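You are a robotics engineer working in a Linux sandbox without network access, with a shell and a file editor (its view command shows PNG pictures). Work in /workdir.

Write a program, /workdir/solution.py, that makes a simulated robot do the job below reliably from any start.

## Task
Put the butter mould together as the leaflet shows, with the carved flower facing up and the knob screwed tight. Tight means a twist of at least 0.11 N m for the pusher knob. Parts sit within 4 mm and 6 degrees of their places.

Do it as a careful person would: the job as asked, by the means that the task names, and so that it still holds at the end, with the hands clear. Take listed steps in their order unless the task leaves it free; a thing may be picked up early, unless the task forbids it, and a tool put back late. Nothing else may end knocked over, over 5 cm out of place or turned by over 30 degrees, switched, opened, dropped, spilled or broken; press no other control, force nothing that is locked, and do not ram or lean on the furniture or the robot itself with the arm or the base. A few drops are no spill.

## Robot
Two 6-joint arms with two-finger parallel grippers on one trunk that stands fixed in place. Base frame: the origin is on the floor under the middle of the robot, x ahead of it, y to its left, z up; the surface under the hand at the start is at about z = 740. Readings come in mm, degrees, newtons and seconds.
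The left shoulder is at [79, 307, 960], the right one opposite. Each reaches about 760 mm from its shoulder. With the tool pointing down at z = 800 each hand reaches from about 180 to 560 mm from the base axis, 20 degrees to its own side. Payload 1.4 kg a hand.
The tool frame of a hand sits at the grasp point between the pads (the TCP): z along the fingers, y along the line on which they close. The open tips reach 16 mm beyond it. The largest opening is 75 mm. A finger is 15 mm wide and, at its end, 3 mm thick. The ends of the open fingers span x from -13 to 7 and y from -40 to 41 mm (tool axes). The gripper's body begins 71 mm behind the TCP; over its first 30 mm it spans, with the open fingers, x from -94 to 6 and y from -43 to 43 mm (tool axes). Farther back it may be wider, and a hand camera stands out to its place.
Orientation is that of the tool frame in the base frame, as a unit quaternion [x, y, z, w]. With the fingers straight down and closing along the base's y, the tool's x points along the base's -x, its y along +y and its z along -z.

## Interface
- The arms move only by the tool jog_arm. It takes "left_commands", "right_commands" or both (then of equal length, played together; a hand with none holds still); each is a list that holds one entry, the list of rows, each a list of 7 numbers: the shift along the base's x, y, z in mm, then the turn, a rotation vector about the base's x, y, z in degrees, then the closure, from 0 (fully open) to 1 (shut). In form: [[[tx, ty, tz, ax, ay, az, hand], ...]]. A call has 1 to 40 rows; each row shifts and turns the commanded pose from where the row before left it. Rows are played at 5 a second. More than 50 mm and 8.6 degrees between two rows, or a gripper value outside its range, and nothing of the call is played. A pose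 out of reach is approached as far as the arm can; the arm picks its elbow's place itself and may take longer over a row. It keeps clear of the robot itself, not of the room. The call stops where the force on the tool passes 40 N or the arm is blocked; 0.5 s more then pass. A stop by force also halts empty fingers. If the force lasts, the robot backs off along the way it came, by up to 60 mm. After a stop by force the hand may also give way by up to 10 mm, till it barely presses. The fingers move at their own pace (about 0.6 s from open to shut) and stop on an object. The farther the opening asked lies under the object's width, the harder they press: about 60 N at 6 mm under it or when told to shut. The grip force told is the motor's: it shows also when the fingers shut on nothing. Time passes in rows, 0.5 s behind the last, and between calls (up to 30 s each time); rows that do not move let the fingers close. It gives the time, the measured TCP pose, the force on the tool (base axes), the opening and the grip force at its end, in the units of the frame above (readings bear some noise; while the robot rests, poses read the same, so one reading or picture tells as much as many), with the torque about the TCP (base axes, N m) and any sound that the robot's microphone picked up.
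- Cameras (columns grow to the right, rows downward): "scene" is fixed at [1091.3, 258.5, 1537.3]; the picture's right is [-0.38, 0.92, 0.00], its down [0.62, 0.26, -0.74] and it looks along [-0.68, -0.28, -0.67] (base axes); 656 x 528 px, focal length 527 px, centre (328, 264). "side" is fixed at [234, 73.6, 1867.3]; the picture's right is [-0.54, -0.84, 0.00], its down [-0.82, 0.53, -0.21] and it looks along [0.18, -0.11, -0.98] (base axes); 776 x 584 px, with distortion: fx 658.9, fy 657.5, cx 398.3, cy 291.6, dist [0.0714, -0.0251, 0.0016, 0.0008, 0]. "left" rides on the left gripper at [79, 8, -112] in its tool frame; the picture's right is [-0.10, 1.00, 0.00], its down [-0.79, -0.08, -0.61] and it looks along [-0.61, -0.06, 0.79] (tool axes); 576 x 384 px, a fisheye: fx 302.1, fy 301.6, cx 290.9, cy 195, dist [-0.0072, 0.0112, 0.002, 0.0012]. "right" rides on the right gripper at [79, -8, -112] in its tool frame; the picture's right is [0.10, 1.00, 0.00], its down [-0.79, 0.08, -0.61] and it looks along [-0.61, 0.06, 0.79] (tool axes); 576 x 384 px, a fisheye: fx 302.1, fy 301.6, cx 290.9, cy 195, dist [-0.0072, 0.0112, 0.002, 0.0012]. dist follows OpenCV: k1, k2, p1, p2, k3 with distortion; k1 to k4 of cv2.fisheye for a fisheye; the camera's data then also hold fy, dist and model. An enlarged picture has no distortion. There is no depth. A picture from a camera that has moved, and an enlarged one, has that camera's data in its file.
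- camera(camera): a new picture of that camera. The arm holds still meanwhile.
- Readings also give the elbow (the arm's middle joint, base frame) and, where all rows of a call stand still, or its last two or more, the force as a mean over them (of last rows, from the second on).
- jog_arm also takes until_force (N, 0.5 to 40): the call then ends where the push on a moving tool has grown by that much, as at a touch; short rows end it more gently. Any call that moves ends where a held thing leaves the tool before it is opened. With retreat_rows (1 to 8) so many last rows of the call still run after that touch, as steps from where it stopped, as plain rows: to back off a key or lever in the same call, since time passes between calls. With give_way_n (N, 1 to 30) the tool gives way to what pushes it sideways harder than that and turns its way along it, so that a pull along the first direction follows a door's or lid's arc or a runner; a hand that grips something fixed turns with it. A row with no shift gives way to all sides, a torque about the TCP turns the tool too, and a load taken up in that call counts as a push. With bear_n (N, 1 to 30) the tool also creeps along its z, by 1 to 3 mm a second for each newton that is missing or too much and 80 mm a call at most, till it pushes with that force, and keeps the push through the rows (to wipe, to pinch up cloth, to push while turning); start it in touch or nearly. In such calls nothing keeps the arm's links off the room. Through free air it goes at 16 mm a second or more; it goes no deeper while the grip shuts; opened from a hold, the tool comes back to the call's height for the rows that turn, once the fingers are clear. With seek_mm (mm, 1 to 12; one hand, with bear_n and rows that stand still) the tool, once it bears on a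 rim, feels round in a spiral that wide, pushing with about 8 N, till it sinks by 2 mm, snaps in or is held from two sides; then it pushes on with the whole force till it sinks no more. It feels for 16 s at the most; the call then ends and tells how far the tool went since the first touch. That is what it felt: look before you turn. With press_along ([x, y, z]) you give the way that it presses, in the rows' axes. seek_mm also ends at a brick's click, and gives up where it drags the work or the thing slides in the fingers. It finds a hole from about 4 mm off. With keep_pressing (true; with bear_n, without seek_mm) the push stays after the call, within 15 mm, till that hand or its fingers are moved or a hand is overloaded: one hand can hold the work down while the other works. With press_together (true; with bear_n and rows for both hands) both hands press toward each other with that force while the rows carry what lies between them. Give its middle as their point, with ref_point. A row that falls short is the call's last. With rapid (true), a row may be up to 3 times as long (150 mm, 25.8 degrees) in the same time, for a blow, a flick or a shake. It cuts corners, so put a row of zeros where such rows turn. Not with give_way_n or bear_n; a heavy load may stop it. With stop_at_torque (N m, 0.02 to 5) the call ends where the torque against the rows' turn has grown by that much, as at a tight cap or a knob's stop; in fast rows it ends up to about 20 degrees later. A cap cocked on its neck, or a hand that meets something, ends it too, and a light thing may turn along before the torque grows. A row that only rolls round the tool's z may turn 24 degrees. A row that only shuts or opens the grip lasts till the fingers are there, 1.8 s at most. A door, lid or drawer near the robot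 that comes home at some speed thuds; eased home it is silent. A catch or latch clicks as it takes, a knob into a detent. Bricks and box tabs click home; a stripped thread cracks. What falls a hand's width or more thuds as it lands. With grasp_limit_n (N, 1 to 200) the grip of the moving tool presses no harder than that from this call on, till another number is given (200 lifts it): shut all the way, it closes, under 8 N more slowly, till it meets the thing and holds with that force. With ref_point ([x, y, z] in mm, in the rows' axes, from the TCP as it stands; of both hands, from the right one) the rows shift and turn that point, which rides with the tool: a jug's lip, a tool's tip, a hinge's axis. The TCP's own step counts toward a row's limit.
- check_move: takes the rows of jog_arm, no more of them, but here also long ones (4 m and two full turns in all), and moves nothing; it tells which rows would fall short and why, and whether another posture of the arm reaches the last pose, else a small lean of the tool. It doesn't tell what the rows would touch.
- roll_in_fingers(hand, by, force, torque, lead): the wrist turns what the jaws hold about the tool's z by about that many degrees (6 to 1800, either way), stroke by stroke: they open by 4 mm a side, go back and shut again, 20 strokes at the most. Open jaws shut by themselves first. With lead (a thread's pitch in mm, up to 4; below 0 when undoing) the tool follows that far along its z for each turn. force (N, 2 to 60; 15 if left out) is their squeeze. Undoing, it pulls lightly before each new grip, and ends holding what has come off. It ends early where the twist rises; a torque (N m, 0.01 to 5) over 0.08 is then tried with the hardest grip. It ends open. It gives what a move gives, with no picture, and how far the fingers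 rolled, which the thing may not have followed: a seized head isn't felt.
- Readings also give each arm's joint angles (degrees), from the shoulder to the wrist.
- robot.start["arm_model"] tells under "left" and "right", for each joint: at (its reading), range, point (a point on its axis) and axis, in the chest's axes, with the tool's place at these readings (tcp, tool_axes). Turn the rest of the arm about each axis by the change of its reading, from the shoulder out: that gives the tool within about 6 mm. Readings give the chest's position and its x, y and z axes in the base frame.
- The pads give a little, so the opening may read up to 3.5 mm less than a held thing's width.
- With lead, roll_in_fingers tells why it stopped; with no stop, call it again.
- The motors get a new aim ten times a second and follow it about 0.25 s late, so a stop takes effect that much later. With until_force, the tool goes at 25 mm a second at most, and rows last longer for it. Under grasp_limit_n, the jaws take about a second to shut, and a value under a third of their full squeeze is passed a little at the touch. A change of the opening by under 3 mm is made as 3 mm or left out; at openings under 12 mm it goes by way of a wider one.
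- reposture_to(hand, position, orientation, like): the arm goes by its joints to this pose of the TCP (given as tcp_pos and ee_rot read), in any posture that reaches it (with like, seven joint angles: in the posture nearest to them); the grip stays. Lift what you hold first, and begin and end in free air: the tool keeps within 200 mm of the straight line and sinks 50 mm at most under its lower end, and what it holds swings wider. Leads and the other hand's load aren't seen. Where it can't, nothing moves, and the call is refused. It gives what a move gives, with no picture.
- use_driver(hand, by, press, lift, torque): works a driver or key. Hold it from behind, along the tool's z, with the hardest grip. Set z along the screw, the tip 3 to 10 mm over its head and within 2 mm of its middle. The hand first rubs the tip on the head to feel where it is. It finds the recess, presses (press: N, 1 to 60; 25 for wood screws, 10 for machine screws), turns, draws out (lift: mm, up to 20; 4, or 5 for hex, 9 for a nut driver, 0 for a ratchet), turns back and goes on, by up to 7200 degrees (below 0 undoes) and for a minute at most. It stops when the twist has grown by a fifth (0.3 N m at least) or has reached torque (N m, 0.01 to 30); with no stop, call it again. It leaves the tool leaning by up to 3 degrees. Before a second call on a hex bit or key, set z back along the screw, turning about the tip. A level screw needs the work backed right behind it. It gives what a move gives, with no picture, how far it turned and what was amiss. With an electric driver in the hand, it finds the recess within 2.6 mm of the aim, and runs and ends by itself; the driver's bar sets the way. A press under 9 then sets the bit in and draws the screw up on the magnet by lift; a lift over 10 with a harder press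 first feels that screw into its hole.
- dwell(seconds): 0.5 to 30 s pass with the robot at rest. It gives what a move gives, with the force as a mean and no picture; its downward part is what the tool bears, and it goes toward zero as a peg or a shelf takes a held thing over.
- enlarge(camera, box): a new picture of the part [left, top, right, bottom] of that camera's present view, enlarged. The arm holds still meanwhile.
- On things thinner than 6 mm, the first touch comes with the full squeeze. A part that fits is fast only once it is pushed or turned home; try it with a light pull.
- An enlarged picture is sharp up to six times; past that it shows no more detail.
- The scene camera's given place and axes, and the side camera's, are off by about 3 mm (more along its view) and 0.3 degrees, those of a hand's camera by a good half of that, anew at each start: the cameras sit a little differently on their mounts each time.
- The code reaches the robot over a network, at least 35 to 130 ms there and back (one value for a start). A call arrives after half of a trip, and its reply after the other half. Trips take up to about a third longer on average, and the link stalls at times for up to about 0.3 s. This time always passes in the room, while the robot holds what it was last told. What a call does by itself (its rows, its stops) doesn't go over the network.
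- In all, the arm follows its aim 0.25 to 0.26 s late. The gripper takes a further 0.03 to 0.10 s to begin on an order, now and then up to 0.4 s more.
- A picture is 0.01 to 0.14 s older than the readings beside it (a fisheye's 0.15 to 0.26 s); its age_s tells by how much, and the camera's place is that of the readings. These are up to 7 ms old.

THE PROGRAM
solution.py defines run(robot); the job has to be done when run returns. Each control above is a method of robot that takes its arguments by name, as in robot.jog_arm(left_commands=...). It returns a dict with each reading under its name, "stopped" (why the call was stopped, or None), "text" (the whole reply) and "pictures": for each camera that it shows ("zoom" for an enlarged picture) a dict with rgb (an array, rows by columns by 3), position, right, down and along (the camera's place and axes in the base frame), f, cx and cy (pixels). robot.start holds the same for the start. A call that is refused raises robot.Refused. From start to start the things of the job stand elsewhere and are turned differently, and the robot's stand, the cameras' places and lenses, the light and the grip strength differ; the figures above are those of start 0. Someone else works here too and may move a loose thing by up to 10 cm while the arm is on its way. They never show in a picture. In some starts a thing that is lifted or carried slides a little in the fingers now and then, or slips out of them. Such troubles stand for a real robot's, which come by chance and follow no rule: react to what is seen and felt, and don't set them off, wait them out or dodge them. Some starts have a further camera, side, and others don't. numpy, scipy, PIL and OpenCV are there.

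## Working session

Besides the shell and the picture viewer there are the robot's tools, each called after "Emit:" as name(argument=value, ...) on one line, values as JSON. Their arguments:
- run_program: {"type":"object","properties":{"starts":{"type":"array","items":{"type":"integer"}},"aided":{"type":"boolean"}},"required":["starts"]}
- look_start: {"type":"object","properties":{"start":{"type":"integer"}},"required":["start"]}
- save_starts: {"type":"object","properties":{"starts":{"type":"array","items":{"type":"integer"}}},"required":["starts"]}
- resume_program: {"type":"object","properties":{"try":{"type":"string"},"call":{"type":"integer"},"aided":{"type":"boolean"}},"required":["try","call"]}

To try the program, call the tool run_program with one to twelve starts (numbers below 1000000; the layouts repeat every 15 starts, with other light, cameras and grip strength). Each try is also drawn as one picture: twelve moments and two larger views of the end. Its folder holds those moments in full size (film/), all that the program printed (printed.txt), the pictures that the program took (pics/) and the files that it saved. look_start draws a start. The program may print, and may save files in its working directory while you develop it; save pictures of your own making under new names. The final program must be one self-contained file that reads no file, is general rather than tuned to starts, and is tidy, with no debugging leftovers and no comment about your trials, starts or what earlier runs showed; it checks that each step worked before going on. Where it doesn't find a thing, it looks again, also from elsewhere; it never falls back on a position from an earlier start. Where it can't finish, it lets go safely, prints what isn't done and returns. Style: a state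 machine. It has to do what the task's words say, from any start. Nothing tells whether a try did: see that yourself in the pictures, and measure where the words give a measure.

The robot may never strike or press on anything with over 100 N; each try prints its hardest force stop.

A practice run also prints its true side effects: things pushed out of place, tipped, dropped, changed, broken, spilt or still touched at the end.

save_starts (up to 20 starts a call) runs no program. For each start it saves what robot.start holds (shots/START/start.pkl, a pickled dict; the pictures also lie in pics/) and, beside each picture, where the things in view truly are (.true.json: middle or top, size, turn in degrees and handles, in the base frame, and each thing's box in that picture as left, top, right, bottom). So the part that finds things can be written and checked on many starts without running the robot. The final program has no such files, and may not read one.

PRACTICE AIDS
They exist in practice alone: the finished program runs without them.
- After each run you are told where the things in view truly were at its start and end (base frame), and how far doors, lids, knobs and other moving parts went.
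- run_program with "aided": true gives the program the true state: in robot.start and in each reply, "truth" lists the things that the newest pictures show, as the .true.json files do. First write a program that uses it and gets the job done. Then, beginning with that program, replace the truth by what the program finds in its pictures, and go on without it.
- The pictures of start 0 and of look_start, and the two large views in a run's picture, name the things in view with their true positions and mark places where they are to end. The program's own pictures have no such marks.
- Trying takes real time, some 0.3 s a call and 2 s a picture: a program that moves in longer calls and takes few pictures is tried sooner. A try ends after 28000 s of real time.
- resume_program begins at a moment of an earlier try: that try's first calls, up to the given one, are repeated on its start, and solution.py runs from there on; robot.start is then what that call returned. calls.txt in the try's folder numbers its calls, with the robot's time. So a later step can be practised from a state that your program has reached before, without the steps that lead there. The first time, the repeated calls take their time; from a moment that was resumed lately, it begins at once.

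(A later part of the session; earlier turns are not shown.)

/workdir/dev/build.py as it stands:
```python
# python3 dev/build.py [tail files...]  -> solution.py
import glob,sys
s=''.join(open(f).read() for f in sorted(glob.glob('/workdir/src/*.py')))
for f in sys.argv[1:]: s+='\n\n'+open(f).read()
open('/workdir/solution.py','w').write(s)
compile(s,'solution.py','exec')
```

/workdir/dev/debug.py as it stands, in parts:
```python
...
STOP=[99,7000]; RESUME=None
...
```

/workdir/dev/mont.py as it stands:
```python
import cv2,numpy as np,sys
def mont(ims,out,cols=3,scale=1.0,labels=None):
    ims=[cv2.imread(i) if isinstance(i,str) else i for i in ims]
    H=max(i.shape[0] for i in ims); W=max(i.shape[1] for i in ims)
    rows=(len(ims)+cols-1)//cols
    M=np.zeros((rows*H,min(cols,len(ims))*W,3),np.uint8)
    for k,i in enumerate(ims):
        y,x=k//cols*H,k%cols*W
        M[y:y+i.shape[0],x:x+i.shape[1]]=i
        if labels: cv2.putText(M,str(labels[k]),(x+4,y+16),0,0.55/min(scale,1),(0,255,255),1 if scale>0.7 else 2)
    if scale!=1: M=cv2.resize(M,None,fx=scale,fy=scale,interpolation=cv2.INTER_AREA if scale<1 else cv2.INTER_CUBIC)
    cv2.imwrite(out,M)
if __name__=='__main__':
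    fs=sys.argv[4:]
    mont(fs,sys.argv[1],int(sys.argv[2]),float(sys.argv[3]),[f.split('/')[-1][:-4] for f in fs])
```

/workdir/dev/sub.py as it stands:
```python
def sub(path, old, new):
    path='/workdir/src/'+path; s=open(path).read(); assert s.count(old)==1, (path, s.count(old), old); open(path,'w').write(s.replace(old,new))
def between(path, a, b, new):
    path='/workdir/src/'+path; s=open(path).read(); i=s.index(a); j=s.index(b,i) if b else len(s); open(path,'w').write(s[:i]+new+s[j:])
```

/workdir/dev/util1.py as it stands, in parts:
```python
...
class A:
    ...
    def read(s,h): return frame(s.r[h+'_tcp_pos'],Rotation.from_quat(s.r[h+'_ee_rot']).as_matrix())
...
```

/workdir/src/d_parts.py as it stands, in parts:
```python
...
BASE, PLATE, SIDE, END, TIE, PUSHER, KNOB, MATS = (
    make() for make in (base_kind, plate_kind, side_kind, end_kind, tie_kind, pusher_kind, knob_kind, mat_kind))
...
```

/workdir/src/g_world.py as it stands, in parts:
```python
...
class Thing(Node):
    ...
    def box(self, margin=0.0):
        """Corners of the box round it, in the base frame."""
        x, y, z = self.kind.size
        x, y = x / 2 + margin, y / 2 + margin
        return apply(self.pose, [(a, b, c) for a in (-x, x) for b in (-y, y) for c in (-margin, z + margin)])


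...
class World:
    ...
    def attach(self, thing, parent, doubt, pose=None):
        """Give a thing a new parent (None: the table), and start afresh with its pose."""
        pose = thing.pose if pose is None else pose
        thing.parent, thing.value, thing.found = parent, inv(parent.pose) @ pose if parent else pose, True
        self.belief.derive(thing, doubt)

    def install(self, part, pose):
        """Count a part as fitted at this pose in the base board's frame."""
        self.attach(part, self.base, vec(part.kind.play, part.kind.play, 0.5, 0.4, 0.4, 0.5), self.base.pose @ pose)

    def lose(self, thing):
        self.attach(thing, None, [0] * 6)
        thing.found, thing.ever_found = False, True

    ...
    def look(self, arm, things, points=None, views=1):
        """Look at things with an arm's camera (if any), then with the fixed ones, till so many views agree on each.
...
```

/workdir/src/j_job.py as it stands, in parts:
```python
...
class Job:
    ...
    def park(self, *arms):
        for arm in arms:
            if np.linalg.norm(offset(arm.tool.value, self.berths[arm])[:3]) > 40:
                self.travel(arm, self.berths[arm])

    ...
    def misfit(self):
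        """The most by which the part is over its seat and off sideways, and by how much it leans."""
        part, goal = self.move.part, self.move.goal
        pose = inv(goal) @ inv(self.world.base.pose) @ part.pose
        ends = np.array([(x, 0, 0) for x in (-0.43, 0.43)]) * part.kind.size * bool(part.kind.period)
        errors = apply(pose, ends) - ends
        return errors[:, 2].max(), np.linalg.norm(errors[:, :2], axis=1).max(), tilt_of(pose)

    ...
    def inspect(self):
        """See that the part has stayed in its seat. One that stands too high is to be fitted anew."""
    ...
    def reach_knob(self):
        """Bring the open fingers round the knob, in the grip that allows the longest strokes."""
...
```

View /workdir/tmp/m.png

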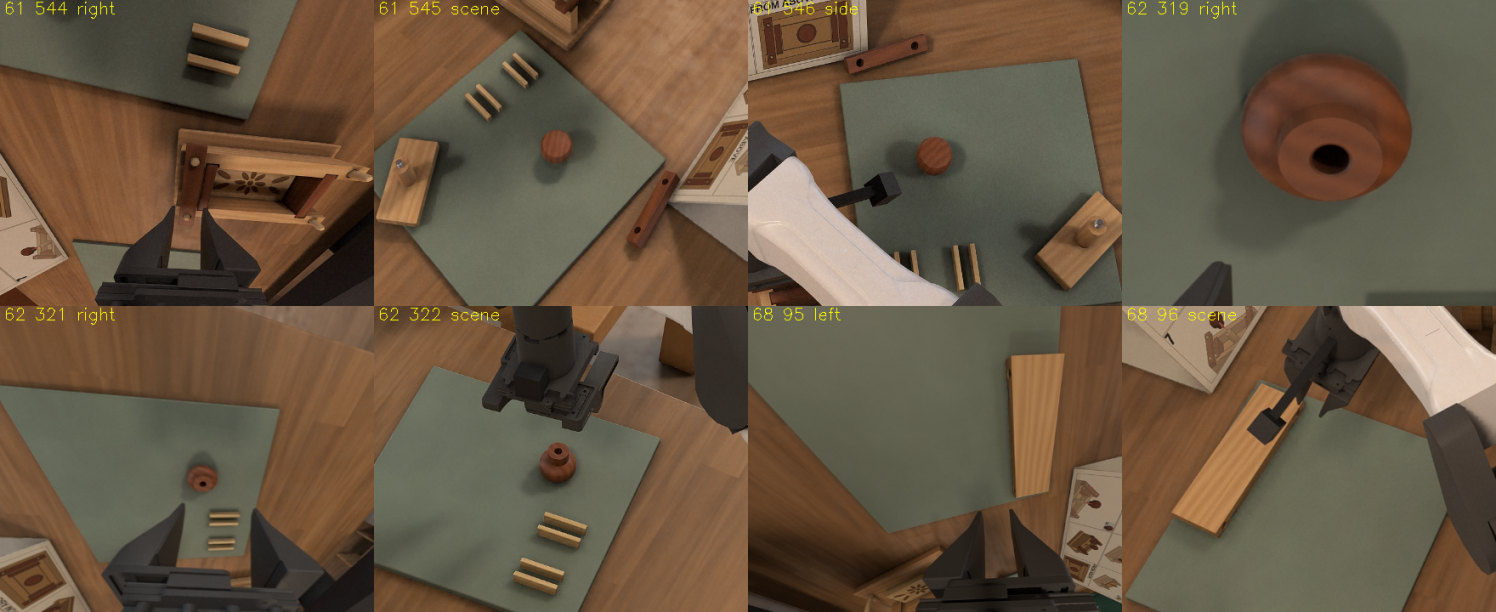

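```bash
cd /workdir && sed -n '/== inspect fitted=4 n=279/,/== choose/p;/== inspect fitted=4 n=352/,/== choose/p' runs/026_start65/log.txt | cut -c1-150; cd runs/026_start65/ov; python3 ../../../dev/mont.py ../../../tmp/m.png 3 0.7 280_left.jpg 281_left.jpg 283_* 284_* 285_* 353_left.jpg 2>&1 | tail -1; ls | sed -n '/^27[5-9]/p;/^28/p;/^35/p' | tr '\n' ' '
cd /workdir; echo; for r in runs/019* runs/020* runs/022* runs/025* runs/026*; do awk '/^== /{s=$2; if(s=="inspect")k++} s=="inspect"&&/misfit/{last[k]=$0; n[k]++} END{for(i in n) if(n[i]>1) print FILENAME, last[i]}' $r/log.txt; done | cut -c1-140
```

```text
== inspect fitted=4 n=279 real=1117 
     @280 le          base b 0.74/1 d [-0.4 -0.5  0.  -0.   0.  -0.2] err[-5.1  0.1  0.4] y-0 t0/0 0.6s
     @280 le          end bo 0.88/0 d [-0.2  1.4  3.4 -2.1  0.6  0.1] err[-5.7  3.4  3.9] y1 t2/180 0.2s
     @281 le+si       base b 0.74/2 d [-0.2 -0.1  0.1  0.  -0.  -0.1] err[-4.9  0.4  0.5] y-0 t0/0 1.7s
     @281 le+si       end bo 0.88/0 d [-0.2  1.4  3.6 -2.2  0.7  0.3] err[-5.4  3.7  3.9] y1 t2/180 0.1s
     @282 le+si+sc    base b 0.90/3 d [-0.1 -0.1  0.1  0.  -0.  -0.1] err[-4.8  0.5  0.5] y-0 t0/0 1.4s
     @282 le+si+sc    end bo 0.88/0 d [-0.2  1.4  3.6 -2.2  0.7  0.2] err[-5.4  3.7  3.9] y1 t2/180 0.1s
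  misfit [5.  1.  2.2] [-1.   0.3  4.  -0.8 -2.1 -0.2] true [ 1.1 -0.2  0.5]
     @285 le+si+sc    base b 0.88/3 d [-0. -0.  0. -0. -0.  0.] err[-4.9  0.4  0.5] y-0 t0/0 1.5s
     @285 le+si+sc    end bo 0.80/1 d [-0.   0.1  0.   0.   0.   0. ] err[-6.3  4.5  5. ] y1 t3/180 0.2s
  misfit [5.7 2.6 2.5] [-2.5 -0.8  5.  -2.  -1.5 -0.2] true [ 1.1 -0.2  0.5]
== choose fitted=3 n=285 real=1136 
== inspect fitted=4 n=352 real=1385 
     @353 le          base b 0.78/1 d [ 0.3 -0.   0.  -0.   0.   0. ] err[-4.2  0.4  0.5] y0 t0/0 0.5s
     @353 le          end bo 0.85/0 d [ 0.2 -0.9  1.4 -1.2 -0.1 -0.4] err[-4.4  1.   1.9] y1 t1/180 0.2s
     @354 le+si       base b 0.77/2 d [-0.1  0.1  0.1  0.   0.   0.1] err[-4.7  0.5  0.6] y0 t0/0 1.5s
     @354 le+si       end bo 0.82/0 d [-0.1  1.3  3.1 -0.7  0.5  0. ] err[-5.6  2.9  3.6] y1 t1/180 0.1s
     @355 le+si+sc    base b 0.91/3 d [ 0.1 -0.1  0.1  0.  -0.   0. ] err[-4.5  0.3  0.5] y0 t0/0 1.2s
     @355 le+si+sc    end bo 0.82/0 d [-0.1  1.3  3.1 -0.7  0.5  0. ] err[-5.5  2.8  3.5] y1 t1/180 0.1s
  misfit [3.6 1.2 0.9] [-1.   0.5  3.5 -0.8 -0.4 -0.3] true [1.5 0.7 0.5]
     @358 le+si+sc    base b 0.89/3 d [ 0.  -0.1  0.  -0.  -0.   0. ] err[-4.5  0.3  0.6] y0 t0/0 1.4s
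     @358 le+si+sc    end bo 0.87/1 d [ 0.1 -0.5 -0.4 -0.2 -0.2 -0. ] err[-4.9  1.   2. ] y1 t1/180 0.2s
  misfit [2.4 1.2 1.2] [ 1.   0.3  2.  -0.7 -0.9 -0.5] true [1.5 0.7 0.5]
== choose fitted=4 n=358 real=1402 
AttributeError: 'NoneType' object has no attribute 'shape'
275_left.jpg 276_side.jpg 277_scene.jpg 280_left.jpg 281_side.jpg 282_scene.jpg 283_left.jpg 284_side.jpg 285_scene.jpg 287_left.jpg 289_left.jpg 350_scene.jpg 353_left.jpg 354_side.jpg 355_scene.jpg 356_left.jpg 357_side.jpg 358_scene.jpg 
runs/026_start61/log.txt   misfit [3.2 1.6 1.1] [ 0.5  1.4  2.6  0.   1.1 -0.2] true [ 0.1 -0.5  0.5]
runs/026_start65/log.txt   misfit [4.7 3.1 2.1] [-2.8 -1.3  4.6 -2.1  0.2 -0.1] true [ 1.1 -0.2  0.5]
runs/026_start65/log.txt   misfit [5.7 2.6 2.5] [-2.5 -0.8  5.  -2.  -1.5 -0.2] true [ 1.1 -0.2  0.5]
runs/026_start65/log.txt   misfit [2.4 1.2 1.2] [ 1.   0.3  2.  -0.7 -0.9 -0.5] true [1.5 0.7 0.5]
```

```bash
cd /workdir/runs/026_start65/ov; python3 ../../../dev/mont.py ../../../tmp/m.png 3 0.65 280_left.jpg 281_side.jpg 282_scene.jpg 283_left.jpg 353_left.jpg 358_scene.jpg
```

```text
(no output)
```

View /workdir/tmp/m.png

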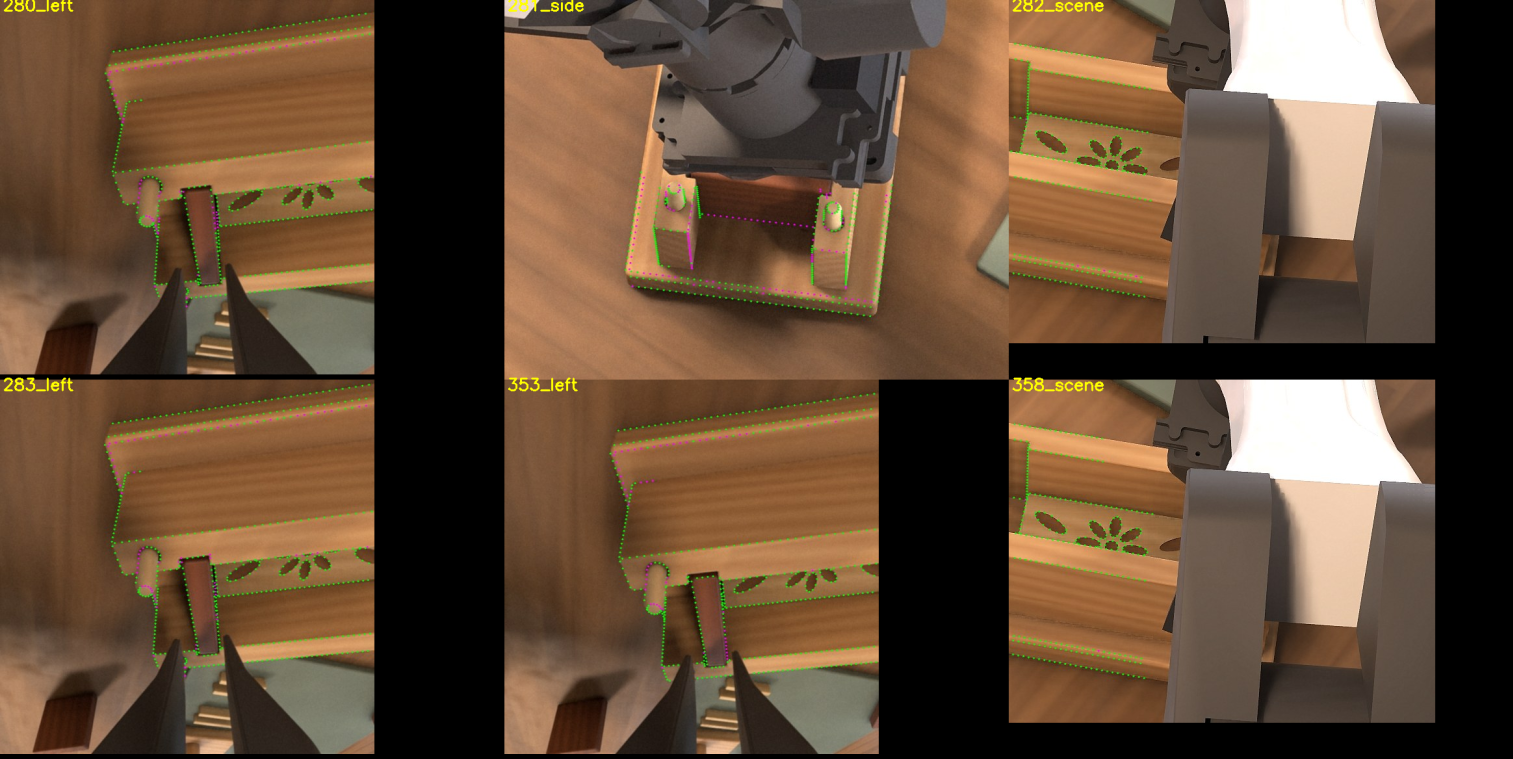

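```bash
cd /workdir && python3 - <<'E'
exec(open('/workdir/dev/sub.py').read())
between('j_job.py','    def inspect(self):','    def reach_knob(self):','''    def inspect(self):
        """See that the part has stayed in its seat; in doubt, with the arm out of the way."""
        world, arm, part = self.world, self.move.arm, self.move.part
        seat = part.value

        def proud():
            return part.kind is not KNOB and self.misfit()[0] > 3

        if world.look(arm, [world.base, part], part.box(30)) or proud():
            self.park(arm)
            world.install(part, seat)
            if world.base in world.look(None, [world.base, part], part.box(30), views=2):
                world.lose(world.base)
            elif proud():
                world.attach(part, None, world.LEANING)
        return self.choose

''')
E
for r in runs/019* runs/020* runs/022* runs/025* runs/026*; do awk '/^== /{s=$2; if(s=="inspect")k++} s=="inspect"&&/^     @/{n[k]++} END{c=0;for(i in n) if(n[i]>2) c++; printf "%s/%s ", c,k}' $r/log.txt; done; echo
cat > dev/exp11.py <<'E'
RESUME=('026_start65','279_inspect'); STOP[0]=5
E
python3 dev/build.py dev/debug.py dev/exp11.py; sed -n '278,281p' runs/026_start65/calls.txt
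```

```text
1/10 2/10 0/10 0/2 2/10 2/10 1/10 1/10 1/10 0/2 0/1 0/3 0/1 1/10 1/10 2/10 1/7 1/8 4/12 0/2 
278 551.3 s jog_arm
279 553.3 s jog_arm
280 553.4 s enlarge
281 554.4 s enlarge
```

Emit:
resume_program(try="026_start65", call=279, aided=true)

```text
start 65: the program ran to its end; ended at 713 s after 71 calls; force stops 0; side effects: none; picture: runs/027_start65/film.png
truly, at the start (base frame, mm): butter mould base middle [393.0, -108.0, 790.0], turned -154.0 degrees; carved flower plate middle [409.0, 89.0, 758.0], turned 89.0 degrees; grooved side board middle [567.0, 268.0, 779.0], turned -2.0 degrees; end board middle [432.0, -281.0, 779.0], turned -89.0 degrees; tie bar middle [612.0, -259.0, 756.0], turned 32.0 degrees; grooved side board middle [478.0, 206.0, 779.0], turned -8.0 degrees; end board middle [434.0, -351.0, 779.0], turned -89.0 degrees; tie bar middle [585.0, -518.0, 756.0], turned -173.0 degrees; butter pusher middle [424.0, -419.0, 785.0], turned 1.0 degrees; pusher knob middle [526.0, -488.0, 767.0], turned -137.0 degrees; yellow t-shirt middle [571.0, 518.0, 772.0], its own corners (two of the hem, then the upper outer ends) [[575.0, 439.0, 741.0], [567.0, 511.0, 741.0], [669.0, 567.0, 741.0], [494.0, 463.0, 741.0]], the middle of its top edge [593.0, 602.0, 745.0], 21% lying open; mould parts board middle [512.0, 193.0, 744.0], turned -96.0 degrees; mould fittings board middle [524.0, -379.0, 750.0], turned -89.0 degrees
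truly, at the end (base frame, mm): butter mould base middle [394.0, -108.0, 790.0], turned -154.0 degrees; carved flower plate middle [394.0, -109.0, 769.0], turned 26.0 degrees; grooved side board middle [410.0, -141.0, 790.0], turned 26.0 degrees; end board middle [339.0, -136.0, 790.0], turned 25.0 degrees; tie bar middle [612.0, -259.0, 756.0], turned 32.0 degrees; grooved side board middle [379.0, -75.0, 790.0], turned -154.0 degrees; end board middle [451.0, -83.0, 792.0], turned 24.0 degrees; tie bar middle [585.0, -518.0, 756.0], turned -173.0 degrees; butter pusher middle [424.0, -419.0, 785.0], turned 1.0 degrees; pusher knob middle [526.0, -488.0, 767.0], turned -137.0 degrees; mould parts board middle [512.0, 193.0, 744.0], turned -96.0 degrees; mould fittings board middle [524.0, -379.0, 750.0], turned -89.0 degrees; butter mould leaflet middle [797.0, -55.0, 873.0], turned -90.0 degrees
dev stop
```

```bash
cd /workdir; grep -v jog_arm runs/027_start65/log.txt | cut -c1-150 | head -16; python3 dev/brief.py 027 | cut -c1-200
```

```text
== inspect fitted=4 n=279 real=0 
     @280 le          base b 0.75/1 d [-0.4 -0.5  0.  -0.   0.  -0.2] err[-5.1  0.1  0.4] y-0 t0/0 0.5s
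     @280 le          end bo 0.87/0 d [-0.1  1.2  3.3 -2.1  0.6  0.2] err[-5.6  3.3  3.8] y1 t2/180 0.1s
     @281 le+si       base b 0.75/2 d [-0.2 -0.1  0.1  0.  -0.  -0.1] err[-4.9  0.4  0.5] y-0 t0/0 1.3s
     @281 le+si       end bo 0.88/0 d [-0.2  1.4  3.5 -2.2  0.7  0.3] err[-5.4  3.7  3.9] y1 t2/180 0.1s
     @282 le+si+sc    base b 0.90/3 d [-0.1 -0.1  0.1  0.  -0.  -0.1] err[-4.9  0.5  0.5] y-0 t0/0 1.1s
     @282 le+si+sc    end bo 0.88/0 d [-0.2  1.4  3.5 -2.2  0.7  0.3] err[-5.4  3.7  3.9] y1 t2/180 0.1s
  misfit [5.  1.  2.2] [-1.   0.3  4.  -0.8 -2.1 -0.2] true [ 1.1 -0.2  0.5]
     @285 si+sc       base b 0.83/2 d [-0.1 -0.   0.  -0.   0.1 -0. ] err[-4.9  0.4  0.5] y-0 t0/0 0.9s
     @285 si+sc       end bo 0.88/2 d [ 0.  -0.   0.   0.  -0.  -0.1] err[-4.5  1.3  0.2] y-0 t0/180 0.3s
  misfit [0.3 1.  0.3] [ 0.3  0.5  0.2 -0.   0.3 -1. ] true [ 1.1 -0.2  0.5]
== choose fitted=4 n=285 real=20 
== search fitted=4 n=285 real=20 
  FOUND [] missing ['end board']
  FOUND [('end b', np.float64(0.61), [269.0, -387.0, 727.0])] missing []
== choose fitted=4 n=294 real=80 
## 027_start65 search@285 found()miss['end board'] found(end b)miss[] 
  [294] end b r yaw180 tilt-0 sh-15 z58 seat: search@297 found(end b)miss[] 
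  [300] end b r yaw180 tilt-10 sh-10 z59 seat: MISHAP:descend recover@311 search@312 found(end b)miss[] 
  [315] end b r yaw180 tilt-10 sh-10 z53 seat: carry@326 align@329 insert@332
```

```bash
cd /workdir && grep -v jog_arm runs/027_start65/log.txt | cut -c1-160 | sed -n '16,200p' | grep -v 'base b' | head -80
```

```text
== choose fitted=4 n=294 real=80 
== approach fitted=4 n=294 real=83 ('end board', 'right', 'yaw180 tilt-0 sh-15 z58 skew0', 'seat', array([61.5,  0. , 90. ]))
     @296 ri          end bo 0.79/0 d [-3.6  5.   8.1  2.8  6.6 -2.1] err[-0.4  0.9 -6.5] y0 t2/90 0.7s
     @297 ri+sc       end bo 0.54/0 d [0. 0. 0. 0. 0. 0.] err[ -0.3  -2.6 -14.7] y2 t6/90 1.3s
== search fitted=4 n=297 real=108 
  FOUND [('end b', np.float64(0.7), [264.0, -381.0, 737.0])] missing []
== choose fitted=4 n=300 real=125 
== approach fitted=4 n=300 real=127 ('end board', 'right', 'yaw180 tilt-10 sh-10 z59 skew0', 'seat', array([61.5,  0. , 90. ]))
     @302 ri          end bo 0.76/0 d [ 0.5 -1.  -0.1 -0.8 -0.8 -1.9] err[-1.3  1.1 -5.4] y-0 t2/90 0.6s
     @303 ri+sc       end bo 0.48/0 d [0. 0. 0. 0. 0. 0.] err[-1.4  1.7 -5.3] y2 t3/90 1.1s
     @304 ri+sc+si    end bo 0.58/1 d [-1.5  0.6  6.1  0.5  0.4 -0.6] err[-2.6  2.   0.7] y1 t3/90 0.8s
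== descend fitted=4 n=304 real=147 
     @306 ri          end bo 0.82/0 d [ 1.1 -2.   2.5 -2.3  0.3 -0.9] err[-1.4  1.2  3.2] y0 t4/90 0.6s
     @307 ri+sc       end bo 0.71/1 d [-0.3 -0.2  0.3  0.   0.2 -0.1] err[-2.8  1.8  1.1] y1 t3/90 1.1s
     @309 ri          end bo 0.87/0 d [ 0.8 -1.5  1.9 -1.3 -1.  -0.9] err[-2.6  1.   3. ] y0 t3/90 0.7s
     @310 ri+sc       end bo 0.54/0 d [0. 0. 0. 0. 0. 0.] err[-2.8  1.8  1.1] y1 t3/90 1.2s
     @311 ri+sc+si    end bo 0.54/0 d [0. 0. 0. 0. 0. 0.] err[-2.8  1.8  1.1] y1 t3/90 1.1s
MISHAP [('descend', 2010)]
== recover fitted=4 n=311 real=165 
== choose fitted=4 n=312 real=167 
== search fitted=4 n=312 real=167 
  FOUND [('end b', np.float64(0.64), [264.0, -382.0, 742.0])] missing []
== choose fitted=4 n=315 real=187 
== approach fitted=4 n=315 real=189 ('end board', 'right', 'yaw180 tilt-10 sh-10 z53 skew0', 'seat', array([61.5,  0. , 90. ]))
     @317 ri          end bo 0.72/1 d [-0.1  0.2 -0.2  0.3  0.2 -0.1] err[-2.1  1.3 -0.6] y-0 t3/90 0.6s
== descend fitted=4 n=317 real=205 
     @319 ri          end bo 0.86/1 d [-0.  -0.2  0.6  0.  -0.1  0.1] err[-2.2  1.2 -0. ] y-0 t3/90 0.7s
     @321 ri          end bo 0.80/1 d [-0.  -0.3  0.6 -0.  -0.   0. ] err[-2.3  0.8  0.6] y-0 t3/90 0.7s
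     @323 ri          end bo 0.83/1 d [-0.1 -0.1  0.2 -0.   0.   0. ] err[-2.4  0.8  0.7] y-0 t3/90 0.7s
== grasp fitted=4 n=323 real=219 
== lift fitted=4 n=324 real=222 
     @326 ri          end bo 0.79/1 d [ 0.9 -0.  -0.  -0.3  1.4 -0.3] err[-2.6  0.1  1.6] y0 t4/90 0.8s
== carry fitted=4 n=326 real=228 
     @329 ri+sc       end bo 0.75/2 d [ 0.4  0.1 -0.5 -0.1  0.1 -0.3] err[-5.   2.5  1.7] y1 t1/87 0.6s
== align fitted=4 n=329 real=243 
  misfit [109.4   2.5   1.1] [ -2.4   0.7 109.1  -0.8   0.8  -0.2] true [ -3.9   1.1 107.5]
     @332 ri+sc       end bo 0.74/2 d [-0.1  0.   0.   0.  -0.2 -0.1] err[-4.4  1.3  1.6] y0 t0/87 0.9s
  misfit [65.9  0.6  0.1] [-0.5 -0.1 65.9  0.1  0.   0.4] true [-1.2 -0.2 64.5]
== insert fitted=4 n=332 real=253 
     @334 ri          end bo 0.83/0 d [-1.5 -0.1  1.2 -0.  -1.5  0.4] err[-6.2  3.9  0.2] y1 t2/86 0.4s
     @335 ri+sc       end bo 0.74/2 d [ 0.   0.  -0.1 -0.  -0.1 -0.2] err[-5.3  2.2  1.2] y1 t1/86 1.0s
  misfit [53.9  0.6  0.9] [-0.2  0.5 53.5 -0.2 -0.9 -0.1] true [-2.1  0.2 52.5]
     @337 ri          end bo 0.90/0 d [-0.2 -0.1  0.4 -0.1  0.5  0.7] err[-5.4  2.6  0.7] y0 t1/87 0.6s
     @338 ri+sc       end bo 0.88/1 d [ 0.2  0.2 -0.1 -0.2 -0.9 -0.1] err[-4.1  1.2  2.1] y1 t1/87 1.1s
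  misfit [21.7  0.4  0.7] [ 0.1  0.2 21.5  0.5 -0.6  0.3] true [ 0.2  0.2 19.5]
     @340 ri          end bo 0.97/1 d [-0.1  0.   0.   0.1 -0.1 -0.1] err[-4.6  0.4  1.2] y1 t0/88 0.5s
  misfit [5.  0.9 0.5] [-0.6  0.5  4.7 -0.3  0.5  0.2] true [-0.7  0.7  3.5]
     @343 ri+sc       end bo 0.96/1 d [-0.   0.  -0.   0.   0.  -0.1] err[-4.3  0.6  1.1] y1 t1/89 0.5s
     @344 ri+sc+si    end bo 0.96/1 d [-0.   0.  -0.   0.   0.  -0.1] err[-5.2  1.5  1.1] y1 t1/89 0.4s
  misfit [5.1 1.5 1.1] [-1.5  0.2  4.7 -0.8  0.7  0.2] true [-2.1  0.2  3.5]
     @347 ri+sc       end bo 0.96/1 d [ 0.6  0.  -0.1 -0.   0.8  0. ] err[-4.3  1.2  1.2] y1 t2/90 0.5s
     @348 ri+sc+si    end bo 0.96/1 d [ 0.5  0.  -0.1 -0.   0.8  0. ] err[-5.3  1.2  1.2] y1 t2/90 0.4s
  misfit [4.7 2.5 1.7] [-2.5 -0.4  4.  -0.6  1.6  0.1] true [-2.5 -0.7  2.5]
== release fitted=4 n=348 real=335 
== inspect fitted=5 n=350 real=342 
```

```bash
cd /workdir; ls; wc -l src/*.py; ls runs 2>/dev/null | tail -5; ls dev
```

```text
bak
dev
pics
runs
shots
solution.py
src
start0
tmp
    90 src/a_geom.py
    58 src/b_kin.py
   180 src/c_shapes.py
   166 src/d_parts.py
   332 src/e_fit.py
    96 src/e_search.py
   168 src/f_robot.py
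   221 src/g_world.py
   110 src/h_find.py
   357 src/i_plan.py
   476 src/j_job.py
  2254 total
026_start61
026_start62
026_start65
026_start68
027_start65
basefit.py
brief.py
build.py
calls.py
debug.py
dry.py
exp1.py
exp10.py
exp11.py
exp2.py
exp3.py
exp4.py
exp5.py
exp6.py
exp7.py
exp8.py
exp9.py
findcheck.py
findview.py
hyst.py
layouts.py
load.py
mock.py
mont.py
pairs.py
parfit.py
plancheck.py
replay.py
restep.py
shapes0.py
show.py
snap.py
sub.py
sv.py
thresh.py
track.py
util0.py
util1.py
```

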